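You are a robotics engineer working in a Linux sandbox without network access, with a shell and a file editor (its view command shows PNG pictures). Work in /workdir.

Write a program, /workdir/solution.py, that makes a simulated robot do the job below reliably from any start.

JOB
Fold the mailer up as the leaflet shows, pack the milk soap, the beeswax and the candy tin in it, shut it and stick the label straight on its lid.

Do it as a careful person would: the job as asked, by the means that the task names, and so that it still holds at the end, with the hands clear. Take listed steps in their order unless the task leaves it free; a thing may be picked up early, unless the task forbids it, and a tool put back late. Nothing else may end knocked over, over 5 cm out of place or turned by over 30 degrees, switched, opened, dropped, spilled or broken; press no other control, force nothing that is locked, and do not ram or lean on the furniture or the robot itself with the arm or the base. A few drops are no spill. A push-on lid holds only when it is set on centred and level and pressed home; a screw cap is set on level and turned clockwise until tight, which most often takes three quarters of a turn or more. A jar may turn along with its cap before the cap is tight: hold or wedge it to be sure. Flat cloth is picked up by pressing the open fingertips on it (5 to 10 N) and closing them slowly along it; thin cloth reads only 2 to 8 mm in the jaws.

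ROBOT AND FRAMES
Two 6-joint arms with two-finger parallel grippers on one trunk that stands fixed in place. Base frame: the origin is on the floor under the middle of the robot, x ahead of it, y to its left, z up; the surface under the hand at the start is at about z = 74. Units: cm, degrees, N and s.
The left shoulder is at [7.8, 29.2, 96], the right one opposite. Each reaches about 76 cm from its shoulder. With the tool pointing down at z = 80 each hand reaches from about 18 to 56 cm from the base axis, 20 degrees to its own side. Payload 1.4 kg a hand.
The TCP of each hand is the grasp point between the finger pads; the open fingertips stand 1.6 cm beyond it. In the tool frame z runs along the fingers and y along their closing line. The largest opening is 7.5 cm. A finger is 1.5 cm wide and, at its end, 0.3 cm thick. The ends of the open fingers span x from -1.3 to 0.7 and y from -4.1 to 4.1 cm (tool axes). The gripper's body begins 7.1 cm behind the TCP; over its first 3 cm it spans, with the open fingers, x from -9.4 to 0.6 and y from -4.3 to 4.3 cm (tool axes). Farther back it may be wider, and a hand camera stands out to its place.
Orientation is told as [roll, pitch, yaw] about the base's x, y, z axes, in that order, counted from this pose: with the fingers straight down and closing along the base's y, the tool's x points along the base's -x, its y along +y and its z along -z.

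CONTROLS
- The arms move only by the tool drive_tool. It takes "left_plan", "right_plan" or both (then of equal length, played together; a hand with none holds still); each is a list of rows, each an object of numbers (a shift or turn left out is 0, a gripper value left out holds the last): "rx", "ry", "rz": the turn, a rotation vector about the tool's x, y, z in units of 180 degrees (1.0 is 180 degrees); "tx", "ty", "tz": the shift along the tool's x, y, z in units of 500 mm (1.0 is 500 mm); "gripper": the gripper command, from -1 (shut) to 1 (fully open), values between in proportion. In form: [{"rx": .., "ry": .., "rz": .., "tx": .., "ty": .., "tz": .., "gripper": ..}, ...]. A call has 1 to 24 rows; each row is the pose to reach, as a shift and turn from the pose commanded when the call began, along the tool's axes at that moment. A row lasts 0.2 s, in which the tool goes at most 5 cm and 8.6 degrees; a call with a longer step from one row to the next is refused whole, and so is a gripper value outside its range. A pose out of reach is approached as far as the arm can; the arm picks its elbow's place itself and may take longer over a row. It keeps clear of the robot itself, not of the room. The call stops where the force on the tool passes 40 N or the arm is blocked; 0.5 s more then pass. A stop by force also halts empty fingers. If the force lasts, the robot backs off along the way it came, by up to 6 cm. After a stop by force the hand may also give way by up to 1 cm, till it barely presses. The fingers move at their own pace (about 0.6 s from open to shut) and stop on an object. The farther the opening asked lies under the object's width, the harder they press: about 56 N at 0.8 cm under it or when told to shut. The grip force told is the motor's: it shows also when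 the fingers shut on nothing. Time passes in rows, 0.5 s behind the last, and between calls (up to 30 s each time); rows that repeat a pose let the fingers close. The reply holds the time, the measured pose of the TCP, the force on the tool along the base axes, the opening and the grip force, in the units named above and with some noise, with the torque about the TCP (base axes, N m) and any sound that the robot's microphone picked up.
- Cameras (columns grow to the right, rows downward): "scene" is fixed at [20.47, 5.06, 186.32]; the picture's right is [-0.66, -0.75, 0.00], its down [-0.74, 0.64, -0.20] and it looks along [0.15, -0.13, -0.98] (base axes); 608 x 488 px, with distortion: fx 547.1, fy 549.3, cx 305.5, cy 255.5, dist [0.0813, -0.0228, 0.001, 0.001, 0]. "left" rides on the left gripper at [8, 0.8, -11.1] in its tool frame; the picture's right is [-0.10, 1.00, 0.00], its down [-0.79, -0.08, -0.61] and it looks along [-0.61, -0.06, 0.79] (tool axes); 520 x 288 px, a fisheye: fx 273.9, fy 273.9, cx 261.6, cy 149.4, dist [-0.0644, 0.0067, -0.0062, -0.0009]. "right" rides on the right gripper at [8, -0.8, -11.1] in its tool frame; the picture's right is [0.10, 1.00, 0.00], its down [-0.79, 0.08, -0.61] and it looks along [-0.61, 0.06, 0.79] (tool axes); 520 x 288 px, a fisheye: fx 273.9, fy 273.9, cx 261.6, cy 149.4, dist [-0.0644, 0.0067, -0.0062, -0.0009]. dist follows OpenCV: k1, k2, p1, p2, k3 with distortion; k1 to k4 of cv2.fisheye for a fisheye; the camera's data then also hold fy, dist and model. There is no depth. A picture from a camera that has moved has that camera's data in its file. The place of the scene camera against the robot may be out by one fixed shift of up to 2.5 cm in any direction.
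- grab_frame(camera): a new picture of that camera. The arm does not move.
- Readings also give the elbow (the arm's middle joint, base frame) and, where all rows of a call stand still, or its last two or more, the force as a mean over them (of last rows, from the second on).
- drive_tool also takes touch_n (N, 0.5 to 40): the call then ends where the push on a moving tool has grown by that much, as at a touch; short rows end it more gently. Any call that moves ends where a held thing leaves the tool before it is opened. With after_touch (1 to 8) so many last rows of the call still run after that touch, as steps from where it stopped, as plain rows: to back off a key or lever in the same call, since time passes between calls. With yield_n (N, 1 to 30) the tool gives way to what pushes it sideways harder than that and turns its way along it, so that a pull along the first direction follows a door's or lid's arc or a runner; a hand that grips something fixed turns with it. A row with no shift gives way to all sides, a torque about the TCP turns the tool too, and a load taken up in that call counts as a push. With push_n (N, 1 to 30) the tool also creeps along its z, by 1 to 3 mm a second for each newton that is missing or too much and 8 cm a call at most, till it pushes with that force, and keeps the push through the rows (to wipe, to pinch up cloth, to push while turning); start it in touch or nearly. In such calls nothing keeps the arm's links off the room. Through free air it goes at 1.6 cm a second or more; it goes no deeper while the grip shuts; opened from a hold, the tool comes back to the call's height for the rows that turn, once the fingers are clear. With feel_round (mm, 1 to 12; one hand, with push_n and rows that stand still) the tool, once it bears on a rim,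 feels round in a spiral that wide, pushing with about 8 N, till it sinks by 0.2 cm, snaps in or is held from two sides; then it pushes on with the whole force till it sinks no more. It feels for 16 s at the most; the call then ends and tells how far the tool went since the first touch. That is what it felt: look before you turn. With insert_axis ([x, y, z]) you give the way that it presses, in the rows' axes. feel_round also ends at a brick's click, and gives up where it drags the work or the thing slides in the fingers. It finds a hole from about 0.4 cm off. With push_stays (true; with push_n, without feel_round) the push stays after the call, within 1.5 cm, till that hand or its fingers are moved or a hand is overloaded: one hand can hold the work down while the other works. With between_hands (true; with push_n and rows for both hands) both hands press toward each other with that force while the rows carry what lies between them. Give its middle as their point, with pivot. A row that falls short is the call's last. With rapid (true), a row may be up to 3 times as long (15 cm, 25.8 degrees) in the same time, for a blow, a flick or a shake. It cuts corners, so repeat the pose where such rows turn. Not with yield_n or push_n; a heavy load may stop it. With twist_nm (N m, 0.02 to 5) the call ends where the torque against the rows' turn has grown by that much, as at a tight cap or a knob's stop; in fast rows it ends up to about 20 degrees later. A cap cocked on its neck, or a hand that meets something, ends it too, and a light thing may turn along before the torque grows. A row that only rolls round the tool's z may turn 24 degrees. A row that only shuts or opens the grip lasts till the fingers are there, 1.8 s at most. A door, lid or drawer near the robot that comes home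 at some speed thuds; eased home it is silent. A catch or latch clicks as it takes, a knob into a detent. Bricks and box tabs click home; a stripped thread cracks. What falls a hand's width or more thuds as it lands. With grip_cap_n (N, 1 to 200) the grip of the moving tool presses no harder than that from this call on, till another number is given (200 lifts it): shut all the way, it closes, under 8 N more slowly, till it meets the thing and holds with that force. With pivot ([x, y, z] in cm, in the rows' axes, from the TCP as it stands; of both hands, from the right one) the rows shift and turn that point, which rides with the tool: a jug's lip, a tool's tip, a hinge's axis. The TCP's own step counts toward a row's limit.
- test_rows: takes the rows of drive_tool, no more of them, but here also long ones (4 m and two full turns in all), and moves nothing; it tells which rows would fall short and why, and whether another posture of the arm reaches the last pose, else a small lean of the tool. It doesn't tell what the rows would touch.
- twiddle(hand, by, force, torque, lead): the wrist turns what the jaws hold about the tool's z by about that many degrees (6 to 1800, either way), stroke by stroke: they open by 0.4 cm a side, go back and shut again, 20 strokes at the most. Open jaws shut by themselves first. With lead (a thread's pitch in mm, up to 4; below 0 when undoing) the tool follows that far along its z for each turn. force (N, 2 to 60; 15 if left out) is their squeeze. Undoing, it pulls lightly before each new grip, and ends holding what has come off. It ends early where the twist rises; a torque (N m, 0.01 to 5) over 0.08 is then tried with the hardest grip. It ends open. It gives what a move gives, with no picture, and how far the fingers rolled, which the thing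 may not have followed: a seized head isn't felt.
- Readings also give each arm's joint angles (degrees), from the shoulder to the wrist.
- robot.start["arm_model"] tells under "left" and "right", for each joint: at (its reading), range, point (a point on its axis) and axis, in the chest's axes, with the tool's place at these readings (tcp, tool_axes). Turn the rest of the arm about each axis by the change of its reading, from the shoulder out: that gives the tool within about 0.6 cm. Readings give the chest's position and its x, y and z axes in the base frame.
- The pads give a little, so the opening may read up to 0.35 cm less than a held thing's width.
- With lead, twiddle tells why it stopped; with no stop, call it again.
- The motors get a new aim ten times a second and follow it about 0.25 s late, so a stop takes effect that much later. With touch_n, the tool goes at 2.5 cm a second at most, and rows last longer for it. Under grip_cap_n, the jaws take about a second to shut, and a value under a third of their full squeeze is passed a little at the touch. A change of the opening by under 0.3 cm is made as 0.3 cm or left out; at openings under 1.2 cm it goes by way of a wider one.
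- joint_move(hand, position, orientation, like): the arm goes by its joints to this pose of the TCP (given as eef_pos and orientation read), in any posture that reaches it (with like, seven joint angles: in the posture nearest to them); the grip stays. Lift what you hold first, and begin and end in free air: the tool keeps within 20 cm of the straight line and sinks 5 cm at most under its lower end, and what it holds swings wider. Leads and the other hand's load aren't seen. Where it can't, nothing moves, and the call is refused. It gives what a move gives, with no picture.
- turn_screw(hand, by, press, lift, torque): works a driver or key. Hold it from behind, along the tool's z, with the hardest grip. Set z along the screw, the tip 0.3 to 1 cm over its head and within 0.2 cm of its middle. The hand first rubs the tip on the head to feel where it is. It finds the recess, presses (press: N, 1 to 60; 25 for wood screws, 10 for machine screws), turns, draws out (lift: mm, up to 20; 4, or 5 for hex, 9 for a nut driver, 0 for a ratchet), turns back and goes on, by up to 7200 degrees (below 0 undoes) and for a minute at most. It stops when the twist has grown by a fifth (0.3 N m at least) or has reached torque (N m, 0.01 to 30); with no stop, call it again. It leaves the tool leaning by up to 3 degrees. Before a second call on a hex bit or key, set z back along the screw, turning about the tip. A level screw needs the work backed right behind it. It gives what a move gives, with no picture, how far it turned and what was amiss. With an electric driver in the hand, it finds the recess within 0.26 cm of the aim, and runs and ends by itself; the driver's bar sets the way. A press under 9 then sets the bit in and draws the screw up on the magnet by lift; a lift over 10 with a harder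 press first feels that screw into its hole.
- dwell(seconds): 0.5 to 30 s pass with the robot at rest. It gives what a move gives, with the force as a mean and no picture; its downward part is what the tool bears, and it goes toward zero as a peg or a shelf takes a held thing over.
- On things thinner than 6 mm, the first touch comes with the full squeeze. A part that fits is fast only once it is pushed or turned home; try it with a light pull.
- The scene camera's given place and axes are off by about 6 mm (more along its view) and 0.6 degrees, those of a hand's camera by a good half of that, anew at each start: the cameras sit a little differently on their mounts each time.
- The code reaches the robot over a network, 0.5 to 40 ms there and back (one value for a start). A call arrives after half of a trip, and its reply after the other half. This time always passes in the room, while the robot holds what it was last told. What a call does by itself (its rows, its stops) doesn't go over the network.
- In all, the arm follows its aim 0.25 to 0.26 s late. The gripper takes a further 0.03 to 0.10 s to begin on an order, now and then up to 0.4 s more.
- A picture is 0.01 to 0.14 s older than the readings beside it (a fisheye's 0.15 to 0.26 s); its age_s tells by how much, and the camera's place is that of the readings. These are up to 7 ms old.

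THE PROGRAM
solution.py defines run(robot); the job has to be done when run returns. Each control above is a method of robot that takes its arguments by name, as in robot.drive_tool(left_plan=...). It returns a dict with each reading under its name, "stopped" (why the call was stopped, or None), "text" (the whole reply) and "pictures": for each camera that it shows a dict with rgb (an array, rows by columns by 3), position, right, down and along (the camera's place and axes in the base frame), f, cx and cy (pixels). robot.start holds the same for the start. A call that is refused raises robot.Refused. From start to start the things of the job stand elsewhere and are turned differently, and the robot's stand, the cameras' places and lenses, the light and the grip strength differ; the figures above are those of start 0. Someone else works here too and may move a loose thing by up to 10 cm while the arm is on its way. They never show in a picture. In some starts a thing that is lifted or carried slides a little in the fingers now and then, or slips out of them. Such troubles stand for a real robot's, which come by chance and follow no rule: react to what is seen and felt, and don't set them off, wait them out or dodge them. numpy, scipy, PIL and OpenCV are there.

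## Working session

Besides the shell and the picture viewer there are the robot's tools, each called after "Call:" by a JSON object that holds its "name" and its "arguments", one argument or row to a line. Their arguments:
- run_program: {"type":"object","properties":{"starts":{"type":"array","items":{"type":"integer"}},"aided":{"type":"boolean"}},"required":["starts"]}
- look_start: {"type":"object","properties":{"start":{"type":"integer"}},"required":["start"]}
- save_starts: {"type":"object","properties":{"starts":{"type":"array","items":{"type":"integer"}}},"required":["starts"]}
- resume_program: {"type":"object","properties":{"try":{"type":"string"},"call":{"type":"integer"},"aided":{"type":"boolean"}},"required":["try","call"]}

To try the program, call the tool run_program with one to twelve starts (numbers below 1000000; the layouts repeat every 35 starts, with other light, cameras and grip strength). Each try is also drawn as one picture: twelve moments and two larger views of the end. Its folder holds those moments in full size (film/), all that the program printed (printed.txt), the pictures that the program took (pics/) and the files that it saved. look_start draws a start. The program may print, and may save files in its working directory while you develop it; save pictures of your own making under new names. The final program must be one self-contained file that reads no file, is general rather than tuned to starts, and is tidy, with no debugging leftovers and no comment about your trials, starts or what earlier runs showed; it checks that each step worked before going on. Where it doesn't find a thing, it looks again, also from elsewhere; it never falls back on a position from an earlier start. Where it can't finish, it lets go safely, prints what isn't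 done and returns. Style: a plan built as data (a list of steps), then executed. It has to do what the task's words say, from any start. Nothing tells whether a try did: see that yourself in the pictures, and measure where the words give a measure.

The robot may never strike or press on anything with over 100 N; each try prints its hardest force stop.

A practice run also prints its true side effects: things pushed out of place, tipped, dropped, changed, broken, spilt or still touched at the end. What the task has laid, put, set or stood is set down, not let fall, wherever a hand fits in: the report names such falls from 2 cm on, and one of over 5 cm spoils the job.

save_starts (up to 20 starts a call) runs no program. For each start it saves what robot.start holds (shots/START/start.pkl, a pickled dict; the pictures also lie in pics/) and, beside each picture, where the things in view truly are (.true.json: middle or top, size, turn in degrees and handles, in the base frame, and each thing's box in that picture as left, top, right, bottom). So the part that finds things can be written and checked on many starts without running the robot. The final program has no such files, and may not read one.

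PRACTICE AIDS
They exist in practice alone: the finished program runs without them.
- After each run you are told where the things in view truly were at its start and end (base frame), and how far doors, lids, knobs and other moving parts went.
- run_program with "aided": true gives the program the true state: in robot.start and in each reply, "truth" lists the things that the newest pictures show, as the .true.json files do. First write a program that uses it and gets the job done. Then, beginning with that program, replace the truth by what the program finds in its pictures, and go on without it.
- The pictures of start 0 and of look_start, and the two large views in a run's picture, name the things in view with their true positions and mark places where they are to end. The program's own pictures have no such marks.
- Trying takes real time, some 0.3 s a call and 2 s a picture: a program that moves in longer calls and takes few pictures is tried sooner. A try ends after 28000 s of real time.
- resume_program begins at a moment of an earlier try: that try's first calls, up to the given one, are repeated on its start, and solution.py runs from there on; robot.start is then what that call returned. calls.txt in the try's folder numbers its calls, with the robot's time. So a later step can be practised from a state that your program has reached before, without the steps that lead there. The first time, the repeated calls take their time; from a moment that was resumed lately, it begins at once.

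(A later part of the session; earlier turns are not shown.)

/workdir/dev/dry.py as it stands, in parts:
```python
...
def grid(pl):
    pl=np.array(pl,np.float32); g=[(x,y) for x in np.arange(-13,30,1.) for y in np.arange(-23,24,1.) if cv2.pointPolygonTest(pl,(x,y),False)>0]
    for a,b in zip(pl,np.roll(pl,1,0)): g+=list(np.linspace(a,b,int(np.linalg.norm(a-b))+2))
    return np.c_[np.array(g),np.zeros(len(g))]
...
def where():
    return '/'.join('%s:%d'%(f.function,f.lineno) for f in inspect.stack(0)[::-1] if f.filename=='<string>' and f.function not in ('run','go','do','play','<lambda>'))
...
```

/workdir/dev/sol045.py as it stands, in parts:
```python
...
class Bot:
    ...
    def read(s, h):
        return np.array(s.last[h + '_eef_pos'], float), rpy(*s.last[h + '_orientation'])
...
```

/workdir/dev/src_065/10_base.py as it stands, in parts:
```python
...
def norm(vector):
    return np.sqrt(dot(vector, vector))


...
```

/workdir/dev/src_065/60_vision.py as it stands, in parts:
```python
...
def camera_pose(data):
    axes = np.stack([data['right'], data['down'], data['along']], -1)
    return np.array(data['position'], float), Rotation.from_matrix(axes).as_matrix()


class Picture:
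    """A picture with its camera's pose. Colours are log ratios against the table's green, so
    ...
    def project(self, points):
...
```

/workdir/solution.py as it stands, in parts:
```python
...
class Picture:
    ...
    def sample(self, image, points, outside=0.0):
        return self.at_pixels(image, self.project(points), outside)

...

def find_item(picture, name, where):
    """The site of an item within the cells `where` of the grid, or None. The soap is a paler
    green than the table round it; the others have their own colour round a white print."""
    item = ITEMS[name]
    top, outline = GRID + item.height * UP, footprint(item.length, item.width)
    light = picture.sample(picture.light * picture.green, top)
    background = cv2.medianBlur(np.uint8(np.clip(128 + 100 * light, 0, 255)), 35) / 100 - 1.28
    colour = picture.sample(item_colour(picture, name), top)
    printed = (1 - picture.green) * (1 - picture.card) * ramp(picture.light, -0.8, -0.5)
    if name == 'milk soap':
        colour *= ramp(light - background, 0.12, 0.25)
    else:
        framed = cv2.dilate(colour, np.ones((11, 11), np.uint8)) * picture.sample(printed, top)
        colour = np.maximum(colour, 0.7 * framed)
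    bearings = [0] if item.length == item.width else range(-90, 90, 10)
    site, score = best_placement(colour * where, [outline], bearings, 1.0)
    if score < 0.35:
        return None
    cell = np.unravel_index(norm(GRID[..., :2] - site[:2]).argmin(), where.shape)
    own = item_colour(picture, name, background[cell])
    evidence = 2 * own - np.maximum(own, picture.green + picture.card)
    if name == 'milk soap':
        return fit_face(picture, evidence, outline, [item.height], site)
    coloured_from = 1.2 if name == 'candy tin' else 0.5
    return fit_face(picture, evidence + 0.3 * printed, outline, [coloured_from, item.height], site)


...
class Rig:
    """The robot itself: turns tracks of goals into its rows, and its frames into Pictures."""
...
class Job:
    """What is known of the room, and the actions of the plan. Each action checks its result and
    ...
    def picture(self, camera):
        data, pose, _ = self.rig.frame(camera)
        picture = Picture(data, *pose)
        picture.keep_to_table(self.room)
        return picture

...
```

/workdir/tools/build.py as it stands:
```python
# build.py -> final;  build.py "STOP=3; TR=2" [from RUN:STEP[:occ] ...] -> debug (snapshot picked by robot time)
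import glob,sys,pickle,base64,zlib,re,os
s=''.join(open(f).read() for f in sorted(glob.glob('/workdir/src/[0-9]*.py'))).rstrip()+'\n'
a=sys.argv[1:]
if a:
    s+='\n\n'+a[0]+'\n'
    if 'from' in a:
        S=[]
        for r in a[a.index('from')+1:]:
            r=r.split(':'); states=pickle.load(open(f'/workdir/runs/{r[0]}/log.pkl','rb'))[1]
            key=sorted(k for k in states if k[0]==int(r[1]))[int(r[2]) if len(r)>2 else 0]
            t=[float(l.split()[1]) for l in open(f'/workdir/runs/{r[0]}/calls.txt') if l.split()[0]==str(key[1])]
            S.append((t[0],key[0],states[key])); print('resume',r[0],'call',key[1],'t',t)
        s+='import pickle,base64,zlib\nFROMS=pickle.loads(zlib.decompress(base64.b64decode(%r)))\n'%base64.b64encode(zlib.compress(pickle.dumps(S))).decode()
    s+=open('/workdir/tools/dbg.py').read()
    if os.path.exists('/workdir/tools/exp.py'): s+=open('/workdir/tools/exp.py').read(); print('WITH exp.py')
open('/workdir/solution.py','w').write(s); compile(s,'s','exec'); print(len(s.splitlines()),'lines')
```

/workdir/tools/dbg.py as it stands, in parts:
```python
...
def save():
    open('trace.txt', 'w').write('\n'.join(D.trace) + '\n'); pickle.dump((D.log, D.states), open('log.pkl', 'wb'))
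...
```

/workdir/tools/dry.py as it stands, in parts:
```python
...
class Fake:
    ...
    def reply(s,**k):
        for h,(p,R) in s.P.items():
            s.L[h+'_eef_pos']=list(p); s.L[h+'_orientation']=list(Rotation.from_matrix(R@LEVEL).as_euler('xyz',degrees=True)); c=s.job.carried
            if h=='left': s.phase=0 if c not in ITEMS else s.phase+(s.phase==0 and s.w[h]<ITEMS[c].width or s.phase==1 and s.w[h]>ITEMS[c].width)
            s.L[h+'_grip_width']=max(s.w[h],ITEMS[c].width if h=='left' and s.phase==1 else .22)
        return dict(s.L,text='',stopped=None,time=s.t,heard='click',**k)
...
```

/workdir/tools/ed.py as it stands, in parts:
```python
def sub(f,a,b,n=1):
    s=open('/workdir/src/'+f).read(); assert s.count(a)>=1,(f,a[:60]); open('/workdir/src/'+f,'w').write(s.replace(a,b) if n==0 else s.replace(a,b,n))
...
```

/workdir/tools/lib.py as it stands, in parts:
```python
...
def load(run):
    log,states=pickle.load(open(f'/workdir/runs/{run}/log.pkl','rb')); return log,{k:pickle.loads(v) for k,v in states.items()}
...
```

```bash
cd /workdir; cat > /tmp/crops.py <<'E'
exec(open('/workdir/tools/lib.py').read())
import re
from PIL import Image,ImageDraw
tiles=[]
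for l in open('/tmp/a0').read().splitlines()+open('/tmp/a1').read().splitlines():
    m=re.match(r'(\S+) (\S+) \[(.*?)\] \S+ -> (None|\[.*?\])',l)
    if not m: continue
    o=np.array(m[3].split(),float); n=None if m[4]=='None' else np.array(m[4][1:-1].split(),float)
    if n is not None and norm(n[:2]-o[:2])<1: continue
    f=f'/workdir/runs/{m[1]}/pics/{m[2]}'; d=json.load(open(f[:-3]+'json')); im=Image.open(f).convert('RGB'); d['rgb']=np.array(im)
    P=Picture(d,*camera_pose(d)); dr=ImageDraw.Draw(im)
    for s,c in((o,'red'),(n,'blue')):
        if s is not None:
            u,v=P.project(np.r_[s[:2],76][None])[0]; dr.ellipse((u-20,v-20,u+20,v+20),outline=c,width=2)
    u,v=P.project(np.r_[o[:2],76][None])[0]; t=im.crop((u-110,v-130,u+110,v+90)); ImageDraw.Draw(t).text((2,2),m[1][4:]+' '+m[2][:3],fill='yellow'); tiles.append(t)
W=Image.new('RGB',(220*8,220*((len(tiles)+7)//8)))
for i,t in enumerate(tiles): W.paste(t,(220*(i%8),220*(i//8)))
W.save('/tmp/crops.png')
E
python3 /tmp/crops.py; cat tools/ed.py
```

```text
def sub(f,a,b,n=1):
    s=open('/workdir/src/'+f).read(); assert s.count(a)>=1,(f,a[:60]); open('/workdir/src/'+f,'w').write(s.replace(a,b) if n==0 else s.replace(a,b,n))
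def between(f,a,b,new):
    s=open('/workdir/src/'+f).read(); i=s.index(a); j=s.index(b,i) if b else len(s); open('/workdir/src/'+f,'w').write(s[:i]+new+s[j:])
S,P,V,R,J,M='40_scripts.py','50_planner.py','60_vision.py','70_robot.py','80_job.py','30_mailer.py'
```

View /tmp/crops.png

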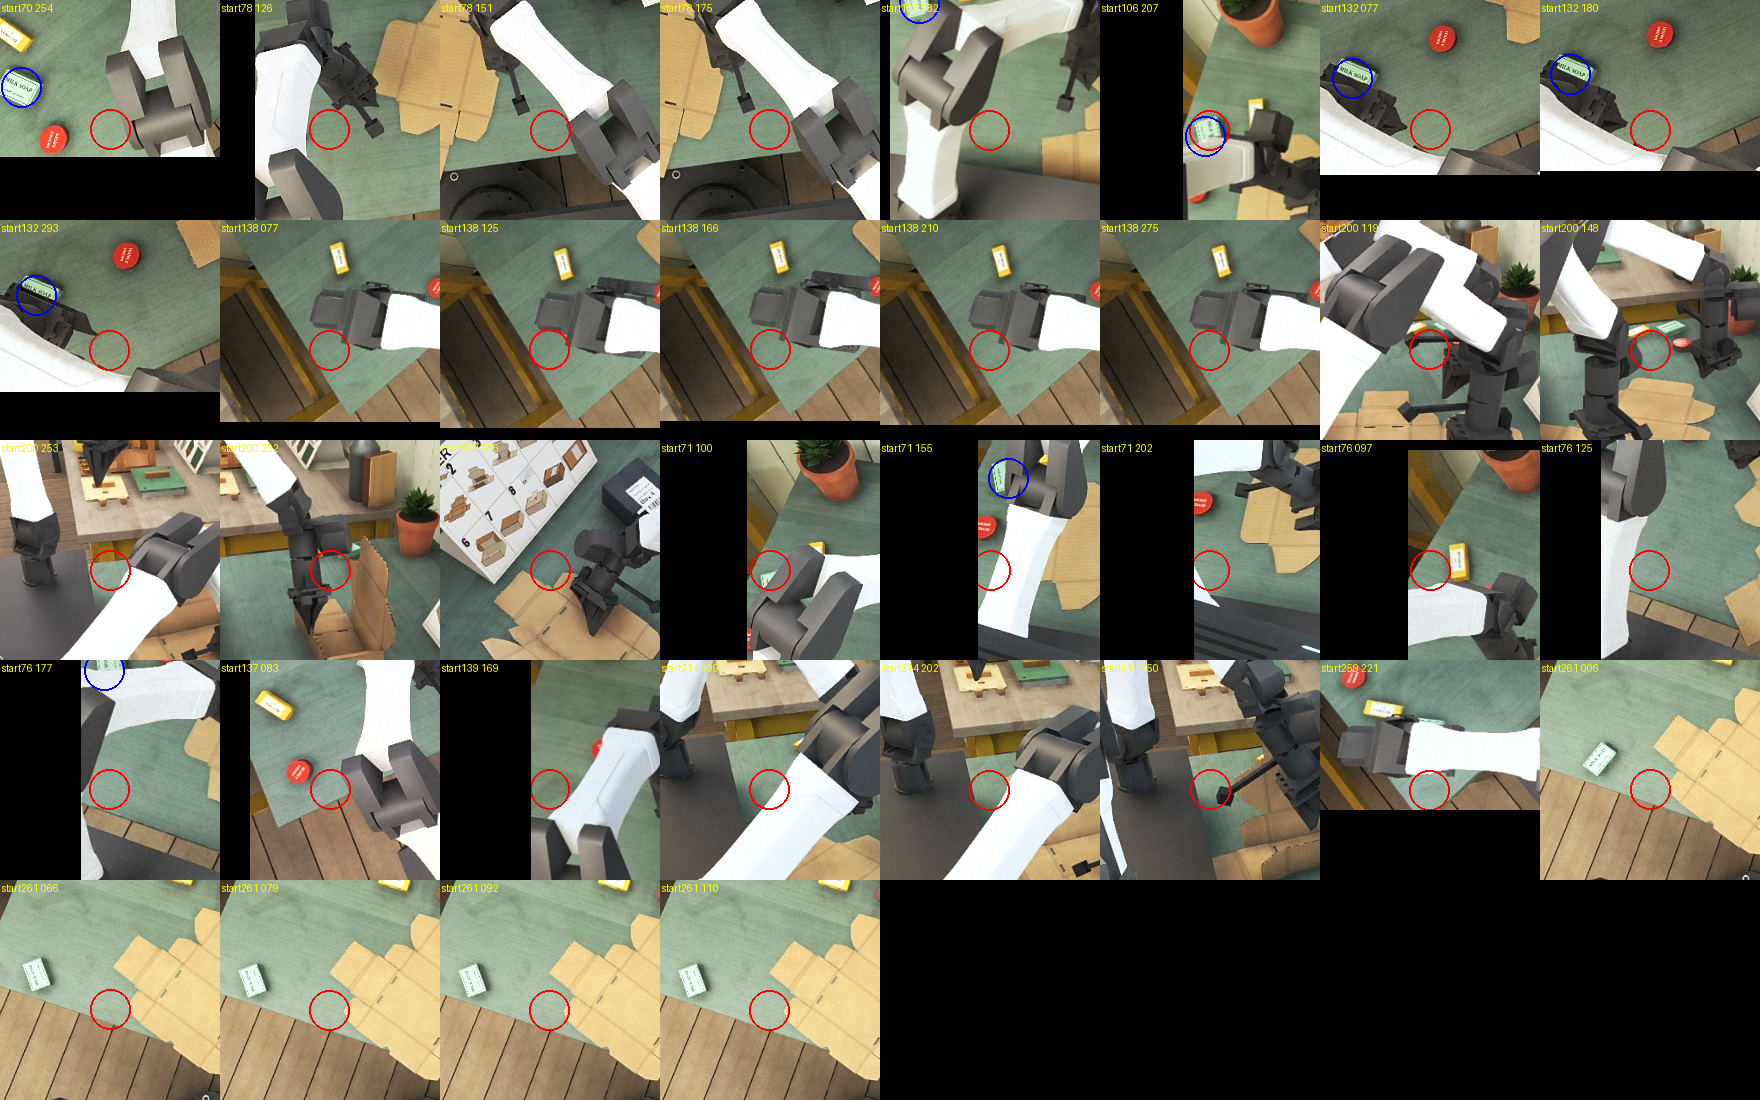

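```bash
cd /workdir; python3 - <<'E'
exec(open('tools/ed.py').read())
sub(V,"def find_item(picture, name, where):",'''def local_light(light, green):
    """The median light of the green cells round each cell of the grid. The other cells are
    set black and white by turns, so that they leave the median as it is."""
    levels = np.uint8(np.clip(128 + 100 * light, 0, 255))
    chequer = np.uint8(np.indices(light.shape).sum(0) % 2 * 255)
    return cv2.medianBlur(np.where(green > 0.9, levels, chequer), 35) / 100 - 1.28


def find_item(picture, name, where):''')
sub(V,"    background = cv2.medianBlur(np.uint8(np.clip(128 + 100 * light, 0, 255)), 35) / 100 - 1.28\n",
      "    background = local_light(light, picture.sample(picture.green, top))\n")
E
python3 tools/build.py; cp solution.py dev/solution_067.py; cp -r src dev/src_067; diff dev/solution_065.py dev/solution_067.py
grep -n "^MISHAPS" -A2 solution.py; grep -n "    def call" -A14 solution.py
cat >> solution.py <<'E'


class CutShort(BaseException):
    pass


_call, _find, _run = Rig.call, Job.find, run


def call(self, *a, **k):
    if self.reply['time'] > 280:
        raise CutShort('partial test: stopped on purpose at 280 s')
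    return _call(self, *a, **k)


def find(self, name, picture):
    site = _find(self, name, picture)
    print(round(self.rig.reply['time']), name, site.round(1), 'mailer', self.room.site.round(1))
    return site


Rig.call, Job.find = call, find


def run(robot):
    try:
        _run(robot)
    except CutShort as cut:
        raise RuntimeError(str(cut))
E
python3 -c "import solution"
```

```text
2631 lines
1775a1776,1783
> def local_light(light, green):
>     """The median light of the green cells round each cell of the grid. The other cells are
>     set black and white by turns, so that they leave the median as it is."""
>     levels = np.uint8(np.clip(128 + 100 * light, 0, 255))
>     chequer = np.uint8(np.indices(light.shape).sum(0) % 2 * 255)
>     return cv2.medianBlur(np.where(green > 0.9, levels, chequer), 35) / 100 - 1.28
> 
> 
1782c1790
<     background = cv2.medianBlur(np.uint8(np.clip(128 + 100 * light, 0, 255)), 35) / 100 - 1.28
---
>     background = local_light(light, picture.sample(picture.green, top))
34:MISHAPS = (Trouble, ValueError, IndexError, cv2.error)
35-
36-
1937:    def call(self, control, **arguments):
1938-        try:
1939-            reply = getattr(self.robot, control)(**arguments)
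1940-        except self.robot.Refused as refusal:
1941-            raise Trouble(f'the robot refused: {refusal}') from refusal
1942-        self.reply = {**self.reply, **reply}
1943-        self.heard += reply.get('heard') or ''
1944-        short = [line for line in reply['text'].splitlines()
1945-                 if 'short by' in line or 'out of reach' in line]
1946-        if reply['stopped'] or short:
1947-            reason = reply['stopped'] or short[0]
1948-            for hand in HANDS:
1949-                if hand + '_plan' in arguments or 'out of reach' not in reason:
1950-                    self.adopt_reading(hand)
1951-            raise Trouble(reason)
```

Call:
{"name": "run_program", "arguments": {
  "starts": [261,40,262]
}}

```text
start 261: the program crashed; ended at 281 s after 112 calls; force stops 0; side effects: none; picture: runs/067_start261/film.png
truly, at the start (base frame, cm): mailer middle [46.3, 20.8, 74.1], turned -107.0 degrees; milk soap middle [41.2, 54.8, 75.0], turned -18.0 degrees; mailer inside top [46.7, 20.7, 74.3], turned -107.0 degrees; beeswax middle [75.7, 36.4, 74.8], turned -87.0 degrees; candy tin middle [76.7, 22.5, 74.9], turned 5.0 degrees; label middle [63.0, -22.8, 81.5], turned -111.0 degrees; mailer front wall middle [37.8, 23.4, 74.1], turned to 0.0 degrees (shut 90.0, open 0.0); mailer right inner wall middle [40.4, 2.0, 74.1], turned to 0.0 degrees (shut 90.0, open 0.0); mailer left front ear middle [41.4, 34.4, 74.1], turned to -0.0 degrees (shut 90.0, open 0.0); mailer right wall top middle [41.5, 5.3, 74.1], turned to 0.0 degrees (shut 90.0, open 0.0); mailer right front ear middle [34.5, 12.4, 74.1], turned to -0.0 degrees (shut 90.0, open 0.0); mailer right outer wall middle [42.5, 8.8, 74.1],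 turned to -0.0 degrees (shut 90.0, open 0.0); mailer left outer wall middle [50.1, 32.8, 74.1], turned to -0.0 degrees (shut 90.0, open 0.0); mailer right back ear middle [51.2, 7.2, 74.1], turned to 0.0 degrees (shut 90.0, open 0.0); mailer left wall top middle [51.1, 36.2, 74.1], turned to 0.0 degrees (shut 90.0, open 0.0); mailer left inner wall middle [52.2, 39.6, 74.1], turned to 0.0 degrees (shut 90.0, open 0.0)
truly, at the end (base frame, cm): mailer middle [43.5, 14.5, 74.2], turned -94.0 degrees; milk soap middle [41.2, 54.8, 75.0], turned -18.0 degrees; mailer inside top [43.9, 14.5, 74.3], turned -94.0 degrees; beeswax middle [51.4, 35.4, 74.8], turned -91.0 degrees; candy tin middle [58.1, 60.8, 74.9], turned 32.0 degrees; label middle [63.0, -22.8, 81.5], turned -111.0 degrees
truly, parts that move: mailer front wall turns from 90 (shut) to 0 (open) degrees: 0 at the start, 0 to 0 on the way, 0 at the end; mailer right inner wall turns from 90 (shut) to 0 (open) degrees: 0 at the start, 0 to 0 on the way, 0 at the end; mailer left front ear turns from 90 (shut) to 0 (open) degrees: -0 at the start, -0 to 0.1 on the way, 0 at the end; mailer right wall top turns from 90 (shut) to 0 (open) degrees: 0 at the start, 0 to 0 on the way, -0 at the end; mailer right front ear turns from 90 (shut) to 0 (open) degrees: -0 at the start, -0 to -0 on the way, 0 at the end; mailer right outer wall turns from 90 (shut) to 0 (open) degrees: -0 at the start, -0 to -0 on the way, 0 at the end; mailer left outer wall turns from 90 (shut) to 0 (open) degrees: -0 at the start, -0 to -0 on the way, -0 at the end; mailer right back ear turns from 90 (shut) to 0 (open) degrees: 0 at the start, 0 to 0.8 on the way, 0.7 at the end
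 milk soap [ 41.5  54.2 -18. ] mailer [ 46.9  20.1 -17.5]
17 beeswax [ 76.2  35.7 -87.5] mailer [ 46.9  20.1 -17.5]
17 candy tin [77.2 21.8 15. ] mailer [ 46.9  20.1 -17.5]
115 milk soap [ 41.8  54.  -18. ] mailer [ 39.5  18.5 -12.6]
115 beeswax [ 76.   35.5 -82. ] mailer [ 39.5  18.5 -12.6]
115 candy tin [65.8 23.  17. ] mailer [ 39.5  18.5 -12.6]
149 milk soap [ 41.6  54.  -19. ] mailer [ 39.3  18.4 -13.1]
149 beeswax [ 76.   35.5 -82. ] mailer [ 39.3  18.4 -13.1]
149 candy tin [58.8 60.  18. ] mailer [ 39.3  18.4 -13.1]
264 milk soap [ 41.6  53.8 -19.5] mailer [ 48.7  16.  -24. ]
264 beeswax [ 64.2  34.8 -86. ] mailer [ 48.7  16.  -24. ]
264 candy tin [58.8 60.  18. ] mailer [ 48.7  16.  -24. ]
Traceback (most recent call last):
  File "solution.py", line 2658, in run
    _run(robot)
    ~~~~^^^^^^^
  File "solution.py", line 2621, in run
    step.action(job, *step.arguments)
    ~~~~~~~~~~~^^^^^^^^^^^^^^^^^^^^^^
  File "solution.py", line 2303, in bring
    self.clear_way(rows, np.concatenate([sites for _, sites in legs]),
    ~~~~~~~~~~~~~~^^^^^^^^^^^^^^^^^^^^^^^^^^^^^^^^^^^^^^^^^^^^^^^^^^^^
  File "solution.py", line 2400, in clear_way
    self.relocate(easiest, busy)
    ~~~~~~~~~~~~~^^^^^^^^^^^^^^^
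  File "solution.py", line 2433, in relocate
    self.take_stock()
    ~~~~~~~~~~~~~~~^^
  File "solution.py", line 2228, in take_stock
    picture = self.picture('scene')
  File "solution.py", line 2151, in picture
    data, pose, _ = self.rig.frame(camera)
                    ~~~~~~~~~~~~~~^^^^^^^^
  File "solution.py", line 2026, in frame
    return self.call('grab_frame', camera=camera)['pictures'][camera], self.scene_pose, None
           ~~~~~~~~~^^^^^^^^^^^^^^^^^^^^^^^^^^^^^
  File "solution.py", line 2643, in call
    raise CutShort('partial test: stopped on purpose at 280 s')
<run_path>.CutShort: partial test: stopped on purpose at 280 s

During handling of the above exception, another exception occurred:

Traceback (most recent call last):
  File "solution.py", line 2660, in run
    raise RuntimeError(str(cut))
RuntimeError: partial test: stopped on purpose at 280 s

start 40: the program crashed; ended at 291 s after 119 calls; force stops 0; side effects: none; picture: runs/067_start40/film.png
truly, at the start (base frame, cm): mailer middle [32.5, 0.7, 74.1], turned -108.0 degrees; milk soap middle [27.0, 38.2, 75.0], turned -126.0 degrees; mailer inside top [32.9, 0.6, 74.3], turned -108.0 degrees; beeswax middle [37.3, 32.4, 74.8], turned 40.0 degrees; candy tin middle [37.9, 48.3, 74.9], turned 132.0 degrees; label middle [47.2, -26.6, 81.5], turned -87.0 degrees; mailer front wall middle [24.1, 3.5, 74.1], turned to 0.0 degrees (shut 90.0, open 0.0); mailer right outer wall middle [28.5, -11.2, 74.1], turned to -0.0 degrees (shut 90.0, open 0.0); mailer right front ear middle [20.6, -7.4, 74.1], turned to -0.0 degrees (shut 90.0, open 0.0); mailer right wall top middle [27.4, -14.6, 74.1], turned to 0.0 degrees (shut 90.0, open 0.0); mailer back wall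 middle [41.0, -2.1, 74.1], turned to -0.0 degrees (shut 90.0, open 0.0); mailer right back ear middle [37.2, -13.0, 74.1], turned to 0.0 degrees (shut 90.0, open 0.0); mailer right inner wall middle [26.3, -18.0, 74.1], turned to 0.0 degrees (shut 90.0, open 0.0); mailer left front ear middle [27.9, 14.4, 74.1], turned to -0.0 degrees (shut 90.0, open 0.0); mailer left outer wall middle [36.5, 12.7, 74.1], turned to -0.0 degrees (shut 90.0, open 0.0); mailer left back ear middle [44.5, 8.9, 74.1], turned to 0.0 degrees (shut 90.0, open 0.0)
truly, at the end (base frame, cm): mailer middle [27.7, 1.0, 74.2], turned -73.0 degrees; milk soap middle [17.6, 42.3, 75.0], turned -133.0 degrees; mailer inside top [28.1, 1.2, 74.3], turned -73.0 degrees; beeswax middle [37.3, 60.8, 74.8], turned 45.0 degrees; candy tin middle [47.2, 60.4, 74.9], turned 131.0 degrees; label middle [47.2, -26.6, 81.5], turned -87.0 degrees; mailer left inner wall middle [21.8, 19.8, 74.2], turned to 0.0 degrees (shut 90.0, open 0.0); mailer right inner wall middle [33.6, -17.8, 74.2], turned to 0.0 degrees (shut 90.0, open 0.0); mailer left wall top middle [22.8, 16.5, 74.2], turned to 0.0 degrees (shut 90.0, open 0.0); label feeder middle [51.0, -26.4, 77.7], turned -87.0 degrees; mailer right wall top middle [32.6, -14.4, 74.2], turned to 0.0 degrees (shut 90.0, open 0.0); mailer right front ear middle [22.8, -12.6, 74.2], turned to 0.0 degrees (shut 90.0, open 0.0); mailer left back ear middle [32.6, 14.6, 74.2], turned to 0.4 degrees (shut 90.0, open 0.0); mailer left outer wall middle [23.9, 13.1, 74.2], turned to 0.0 degrees (shut 90.0, open 0.0); mailer right outer wall middle [31.5, -11.0, 74.2], turned to -0.0 degrees (shut 90.0, open 0.0); mailer left lid wing middle [41.4, 16.5, 74.2],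 turned to -0.0 degrees (shut 90.0, open 0.0)
truly, parts that move: mailer front wall turns from 90 (shut) to 0 (open) degrees: 0 at the start, 0 to 0 on the way, 0 at the end; mailer right outer wall turns from 90 (shut) to 0 (open) degrees: -0 at the start, -0 to -0 on the way, -0 at the end; mailer right front ear turns from 90 (shut) to 0 (open) degrees: -0 at the start, -0 to -0 on the way, 0 at the end; mailer right wall top turns from 90 (shut) to 0 (open) degrees: 0 at the start, 0 to 0 on the way, 0 at the end; mailer back wall turns from 90 (shut) to 0 (open) degrees: -0 at the start, -0 to -0 on the way, -0 at the end; mailer right back ear turns from 90 (shut) to 0 (open) degrees: 0 at the start, 0 to 0.1 on the way, 0.1 at the end; mailer right inner wall turns from 90 (shut) to 0 (open) degrees: 0 at the start, 0 to 0 on the way, 0 at the end; mailer left front ear turns from 90 (shut) to 0 (open) degrees: -0 at the start, -0 to -0 on the way, 0 at the end
n [36.2 47.3 -6.5] mailer [ 30.8  -0.2 -18.4]
195 milk soap [21.6 47.  54. ] mailer [ 30.8  -0.2 -18.4]
195 beeswax [35.6 59.4 42.5] mailer [ 30.8  -0.2 -18.4]
195 candy tin [45.4 59.3  6. ] mailer [ 30.8  -0.2 -18.4]
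Trouble in "turn the blank across the table": left hand out of reach, approached as far as the arm can: row 5 (row 5: the arm would meet the robot's body; short by 0.7 cm and 0.0 degrees)
Backing off the left hand: left hand out of reach, approached as far as the arm can: row 1 (row 1: the arm would meet the robot's body; short by 0.6 cm and 0.0 degrees)
271 milk soap [ 15.7  42.9 -27. ] mailer [26.   0.1 17.5]
271 beeswax [35.5 59.5 48. ] mailer [26.   0.1 17.5]
271 candy tin [ 45.4  59.3 -14. ] mailer [26.   0.1 17.5]
Traceback (most recent call last):
  File "solution.py", line 2658, in run
    _run(robot)
    ~~~~^^^^^^^
  File "solution.py", line 2621, in run
    step.action(job, *step.arguments)
    ~~~~~~~~~~~^^^^^^^^^^^^^^^^^^^^^^
  File "solution.py", line 2306, in bring
    self.shift(names[k], grips[k], np.r_[sites[:-1], sites[-1:] + lead])
    ~~~~~~~~~~^^^^^^^^^^^^^^^^^^^^^^^^^^^^^^^^^^^^^^^^^^^^^^^^^^^^^^^^^^
  File "solution.py", line 2320, in shift
    self.rest()
    ~~~~~~~~~^^
  File "solution.py", line 2074, in rest
    self.park(hand)
    ~~~~~~~~~^^^^^^
  File "solution.py", line 2069, in park
    self.travel(hand, self.room.arms[hand].parked(swing, self.rig.aimed[hand].width))
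    ~~~~~~~~~~~^^^^^^^^^^^^^^^^^^^^^^^^^^^^^^^^^^^^^^^^^^^^^^^^^^^^^^^^^^^^^^^^^^^^^^
  File "solution.py", line 2065, in travel
    self.rig.follow({hand: find_way(self.room, hand, start, goal, others, self.tries)})
    ~~~~~~~~~~~~~~~^^^^^^^^^^^^^^^^^^^^^^^^^^^^^^^^^^^^^^^^^^^^^^^^^^^^^^^^^^^^^^^^^^^^
  File "solution.py", line 2004, in follow
    self.call('drive_tool', **plans, **options)
    ~~~~~~~~~^^^^^^^^^^^^^^^^^^^^^^^^^^^^^^^^^^
  File "solution.py", line 2643, in call
    raise CutShort('partial test: stopped on purpose at 280 s')
<run_path>.CutShort: partial test: stopped on purpose at 280 s

During handling of the above exception, another exception occurred:

Traceback (most recent call last):
  File "solution.py", line 2660, in run
    raise RuntimeError(str(cut))
RuntimeError: partial test: stopped on purpose at 280 s

start 262: the program crashed; ended at 284 s after 111 calls; force stops 0; side effects: none; picture: runs/067_start262/film.png
truly, at the start (base frame, cm): mailer middle [29.5, 7.2, 74.1], turned -86.0 degrees; milk soap middle [41.2, 41.0, 75.0], turned 152.0 degrees; mailer inside top [29.9, 7.3, 74.3], turned -86.0 degrees; beeswax middle [48.2, 49.4, 74.8], turned 173.0 degrees; candy tin middle [46.1, 32.8, 74.9], turned 176.0 degrees; label middle [37.2, -37.1, 81.5], turned -59.0 degrees; mailer right outer wall middle [30.4, -5.3, 74.1], turned to -0.0 degrees (shut 90.0, open 0.0); mailer right front ear middle [21.6, -4.9, 74.1], turned to -0.0 degrees (shut 90.0, open 0.0); mailer right wall top middle [30.7, -8.9, 74.1], turned to 0.0 degrees (shut 90.0, open 0.0); mailer front wall middle [20.7, 6.6, 74.1], turned to 0.0 degrees (shut 90.0, open 0.0); mailer right back ear middle [39.1, -3.6, 74.1], turned to 0.0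 degrees (shut 90.0, open 0.0); mailer right inner wall middle [31.0, -12.4, 74.1], turned to 0.0 degrees (shut 90.0, open 0.0); mailer back wall middle [38.4, 7.9, 74.1], turned to -0.0 degrees (shut 90.0, open 0.0); mailer left front ear middle [19.9, 18.1, 74.1], turned to -0.0 degrees (shut 90.0, open 0.0); mailer left outer wall middle [28.6, 19.8, 74.1], turned to -0.0 degrees (shut 90.0, open 0.0); mailer right lid wing middle [47.9, -2.0, 74.1], turned to 0.0 degrees (shut 90.0, open 0.0)
truly, at the end (base frame, cm): mailer middle [37.9, 14.0, 74.2], turned 1.0 degrees; milk soap middle [40.4, 59.2, 75.0], turned -138.0 degrees; mailer inside top [37.9, 14.4, 74.3], turned 1.0 degrees; beeswax middle [48.2, 49.4, 74.8], turned 173.0 degrees; candy tin middle [52.1, 59.1, 74.9], turned -152.0 degrees; label middle [37.2, -37.1, 81.5], turned -59.0 degrees; mailer front wall middle [38.1, 5.1, 74.2], turned to -0.0 degrees (shut 90.0, open 0.0); mailer back wall middle [37.8, 22.9, 74.2], turned to 0.0 degrees (shut 90.0, open 0.0); mailer right front ear middle [49.6, 5.5, 74.2], turned to 0.2 degrees (shut 90.0, open 0.0); mailer left front ear middle [26.6, 5.0, 74.2], turned to 0.2 degrees (shut 90.0, open 0.0); mailer right outer wall middle [50.5, 14.3, 74.2], turned to 0.0 degrees (shut 90.0, open 0.0); mailer left outer wall middle [25.3, 13.7, 74.2], turned to 0.0 degrees (shut 90.0, open 0.0); mailer right wall top middle [54.1, 14.4, 74.2], turned to 0.1 degrees (shut 90.0, open 0.0); mailer left wall top middle [21.8, 13.7, 74.2], turned to -0.0 degrees (shut 90.0, open 0.0); mailer right back ear middle [49.3, 23.0, 74.2], turned to 0.0 degrees (shut 90.0, open 0.0); mailer left back ear middle [26.3, 22.5, 74.2], turned to 0.0 degrees (shut 90.0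, open 0.0)
truly, parts that move: mailer right outer wall turns from 90 (shut) to 0 (open) degrees: -0 at the start, -0 to -0 on the way, 0 at the end; mailer right front ear turns from 90 (shut) to 0 (open) degrees: -0 at the start, -0 to 0.2 on the way, 0.2 at the end; mailer right wall top turns from 90 (shut) to 0 (open) degrees: 0 at the start, 0 to 0.2 on the way, 0.1 at the end; mailer front wall turns from 90 (shut) to 0 (open) degrees: 0 at the start, 0 to 0 on the way, -0 at the end; mailer right back ear turns from 90 (shut) to 0 (open) degrees: 0 at the start, 0 to 0 on the way, 0 at the end; mailer right inner wall turns from 90 (shut) to 0 (open) degrees: 0 at the start, 0 to 0.1 on the way, 0.1 at the end; mailer back wall turns from 90 (shut) to 0 (open) degrees: -0 at the start, -0 to 0.1 on the way, 0 at the end; mailer left front ear turns from 90 (shut) to 0 (open) degrees: -0 at the start, -0 to 0.2 on the way, 0.2 at the end
11 label [ 37.3 -36.6  32.5] mailer [29.3  7.4  4.7]
11 milk soap [ 40.5  41.  -27. ] mailer [29.3  7.4  4.7]
11 beeswax [47.5 49.5 -7. ] mailer [29.3  7.4  4.7]
11 candy tin [45.8 32.9 15.5] mailer [29.3  7.4  4.7]
110 milk soap [39.7 59.2 43. ] mailer [29.3  7.4  4.7]
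110 beeswax [47.5 49.5 -7. ] mailer [29.3  7.4  4.7]
110 candy tin [45.8 32.9 15.5] mailer [29.3  7.4  4.7]
134 milk soap [39.7 59.2 43. ] mailer [29.3  7.4  4.7]
134 beeswax [47.5 49.5 -7. ] mailer [29.3  7.4  4.7]
134 candy tin [51.5 59.4  5. ] mailer [29.3  7.4  4.7]
Traceback (most recent call last):
  File "solution.py", line 2658, in run
    _run(robot)
    ~~~~^^^^^^^
  File "solution.py", line 2621, in run
    step.action(job, *step.arguments)
    ~~~~~~~~~~~^^^^^^^^^^^^^^^^^^^^^^
  File "solution.py", line 2263, in calibrate
    fresh.append(sight_of_blank(*self.rig.frame(hand), self.room))
                                 ~~~~~~~~~~~~~~^^^^^^
  File "solution.py", line 2027, in frame
    self.call('dwell', seconds=0.6)
    ~~~~~~~~~^^^^^^^^^^^^^^^^^^^^^^
  File "solution.py", line 2643, in call
    raise CutShort('partial test: stopped on purpose at 280 s')
<run_path>.CutShort: partial test: stopped on purpose at 280 s

During handling of the above exception, another exception occurred:

Traceback (most recent call last):
  File "solution.py", line 2660, in run
    raise RuntimeError(str(cut))
RuntimeError: partial test: stopped on purpose at 280 s
```

```bash
cd /workdir; cp dev/solution_067.py solution.py; grep -c CutShort solution.py; python3 -c "import solution; print(len(solution.PLAN))"; cat runs/067_start40/printed.txt | head -20
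python3 - <<'E'
from PIL import Image,ImageDraw
import glob
runs=sorted(glob.glob('/workdir/runs/066_*'))
W=Image.new('RGB',(4*500,3*400))
for i,r in enumerate(runs):
    t=Image.open(r+'/film.png').crop((70,600,570,1000)); ImageDraw.Draw(t).text((4,4),r[-3:],fill='red'); W.paste(t,(500*(i%4),400*(i//4)))
W.save('/tmp/ends.png')
E
```

```text
0
29
10 label [ 45.5 -27.5   3. ] mailer [ 30.8  -0.2 -18.4]
10 milk soap [25.2 37.5 53. ] mailer [ 30.8  -0.2 -18.4]
10 beeswax [35.5 31.6 40. ] mailer [ 30.8  -0.2 -18.4]
10 candy tin [36.  47.2  0. ] mailer [ 30.8  -0.2 -18.4]
Trouble in "turn the blank across the table": the left hand is 0.0 cm open
101 milk soap [21.8 47.  56. ] mailer [ 30.8  -0.2 -18.4]
101 beeswax [35.5 31.6 40. ] mailer [ 30.8  -0.2 -18.4]
101 candy tin [36.2 47.3 -6.5] mailer [ 30.8  -0.2 -18.4]
150 milk soap [21.8 46.5 54.5] mailer [ 30.8  -0.2 -18.4]
150 beeswax [35.6 59.4 42.5] mailer [ 30.8  -0.2 -18.4]
150 candy tin [36.2 47.3 -6.5] mailer [ 30.8  -0.2 -18.4]
195 milk soap [21.6 47.  54. ] mailer [ 30.8  -0.2 -18.4]
195 beeswax [35.6 59.4 42.5] mailer [ 30.8  -0.2 -18.4]
195 candy tin [45.4 59.3  6. ] mailer [ 30.8  -0.2 -18.4]
Trouble in "turn the blank across the table": left hand out of reach, approached as far as the arm can: row 5 (row 5: the arm would meet the robot's body; short by 0.7 cm and 0.0 degrees)
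Backing off the left hand: left hand out of reach, approached as far as the arm can: row 1 (row 1: the arm would meet the robot's body; short by 0.6 cm and 0.0 degrees)
271 milk soap [ 15.7  42.9 -27. ] mailer [26.   0.1 17.5]
271 beeswax [35.5 59.5 48. ] mailer [26.   0.1 17.5]
271 candy tin [ 45.4  59.3 -14. ] mailer [26.   0.1 17.5]
Traceback (most recent call last):
```

View /workdir/runs/067_start40/film.png

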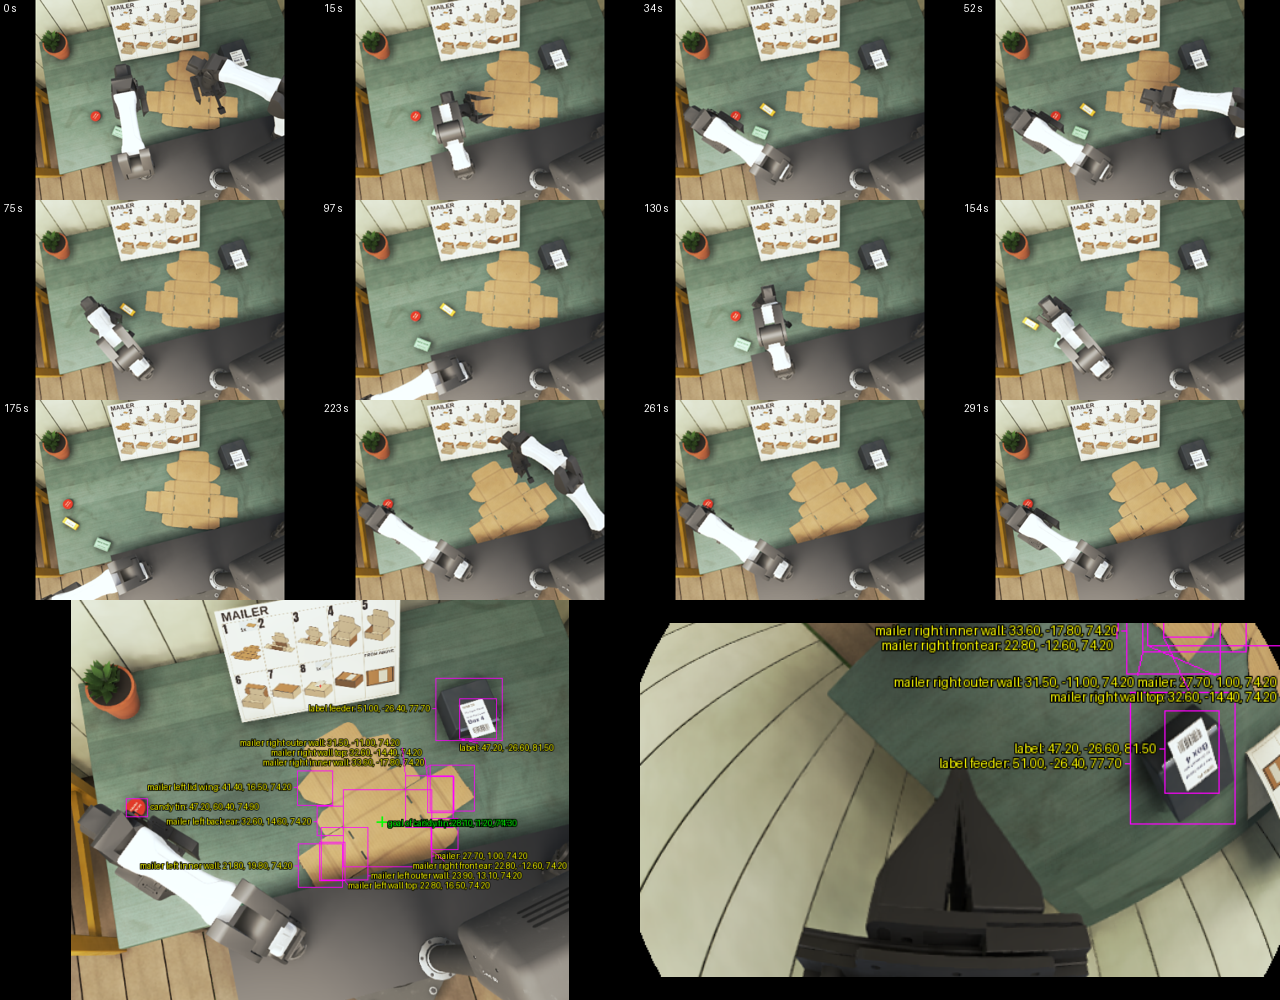

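View /tmp/ends.png

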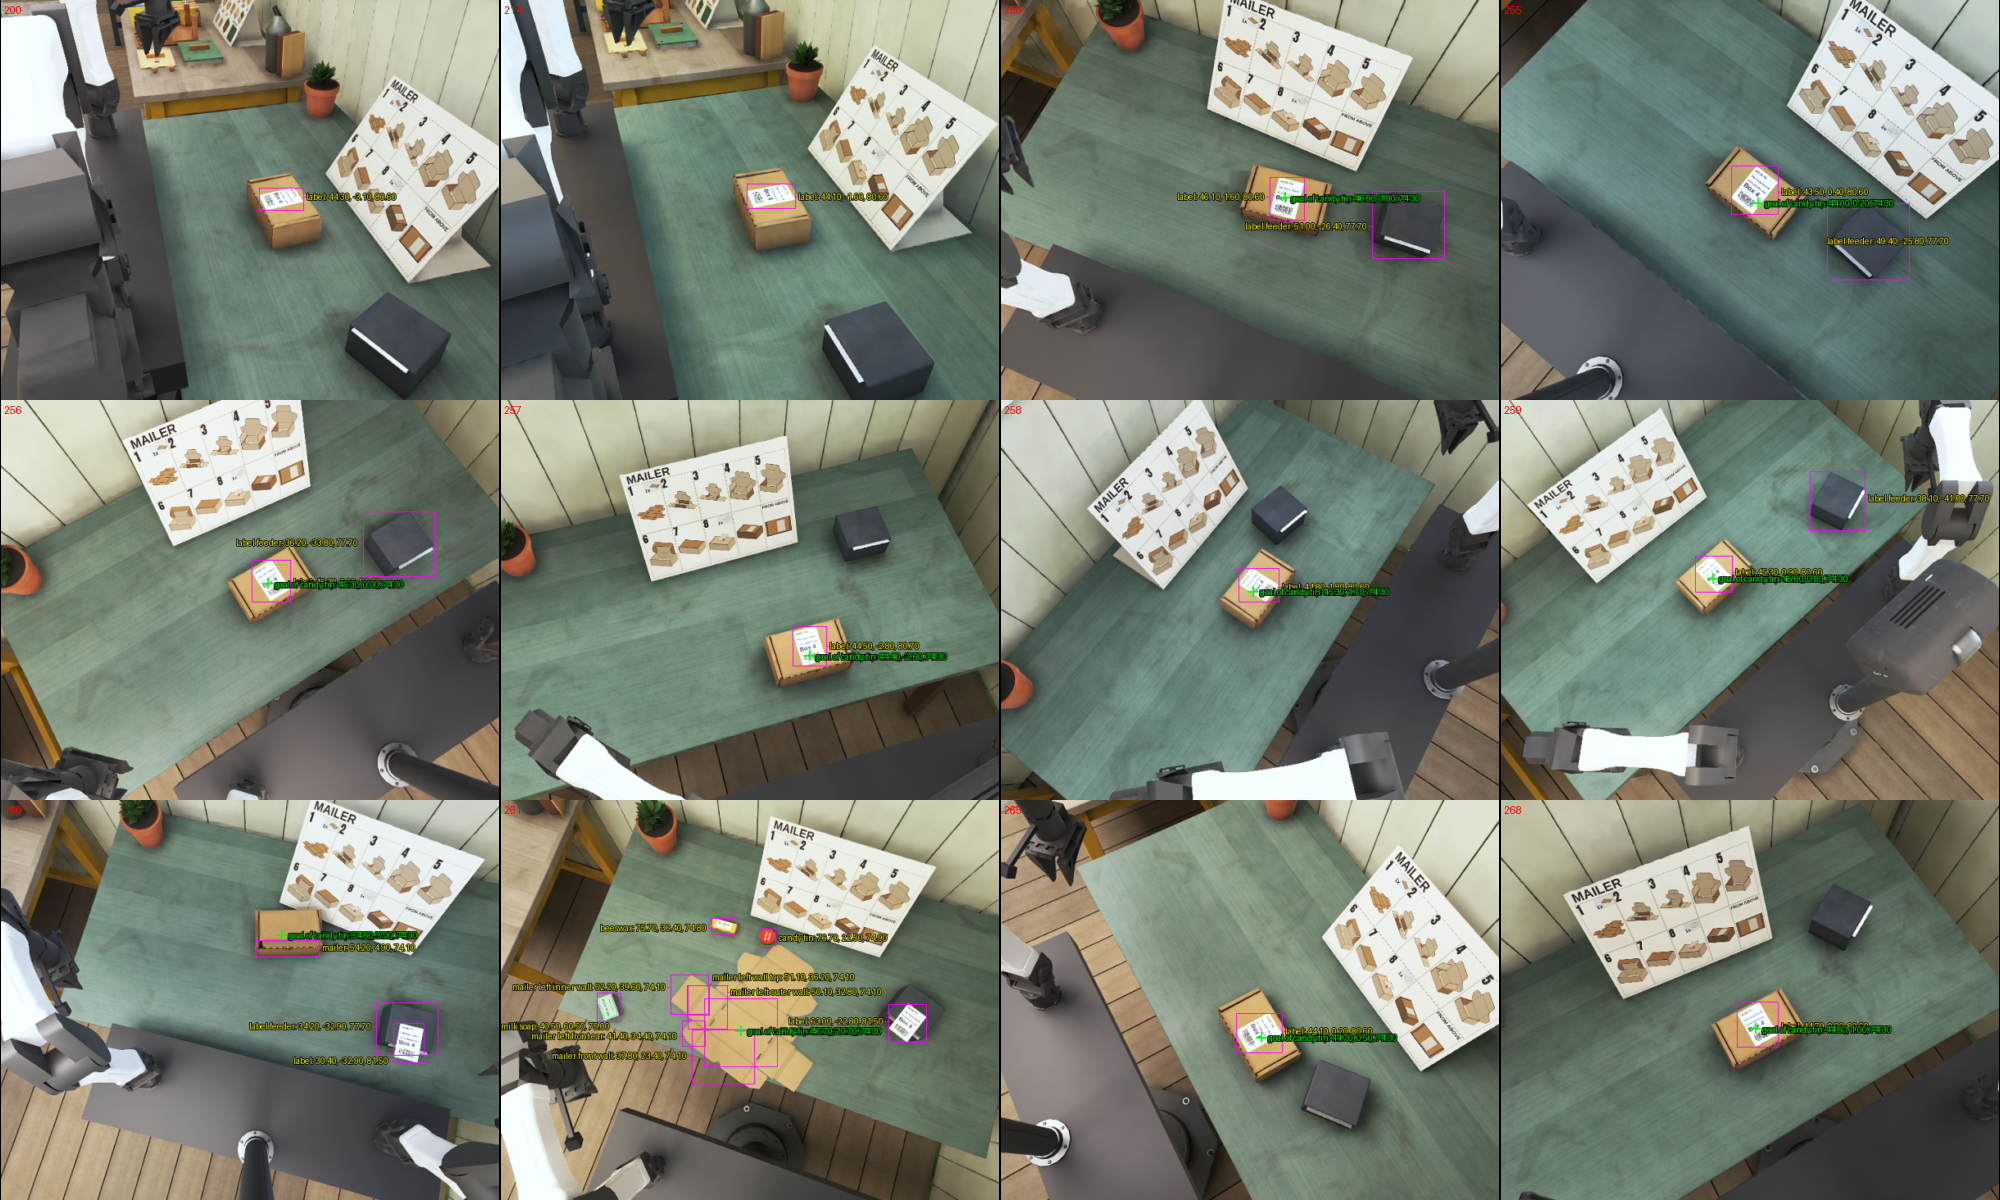

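```bash
cd /workdir; cmp solution.py dev/solution_067.py && echo final; grep -nE "open\(|pickle|truth|CutShort|/workdir|imwrite|\.save\(" solution.py; grep -nE "^(import|from) " solution.py; awk 'length>100' solution.py | wc -l; tail -5 solution.py
```

```text
final
6:from the front wall to the lid, y to the left and z up from the table.
8:import re
9:from collections import Counter, namedtuple
10:from functools import partial
11:from itertools import product
13:import cv2
14:import numpy as np
15:from scipy import ndimage, sparse
16:from scipy.sparse.csgraph import dijkstra
17:from scipy.spatial import KDTree
18:from scipy.spatial.transform import Rotation
0
            if failures[index] >= TRIES or job.rig.reply['time'] > PATIENCE:
                print('Not done:', '; '.join(step.name for step in PLAN[index:]))
                return
            index -= step.back
    print('The mailer is folded, packed, shut and labelled.')
```

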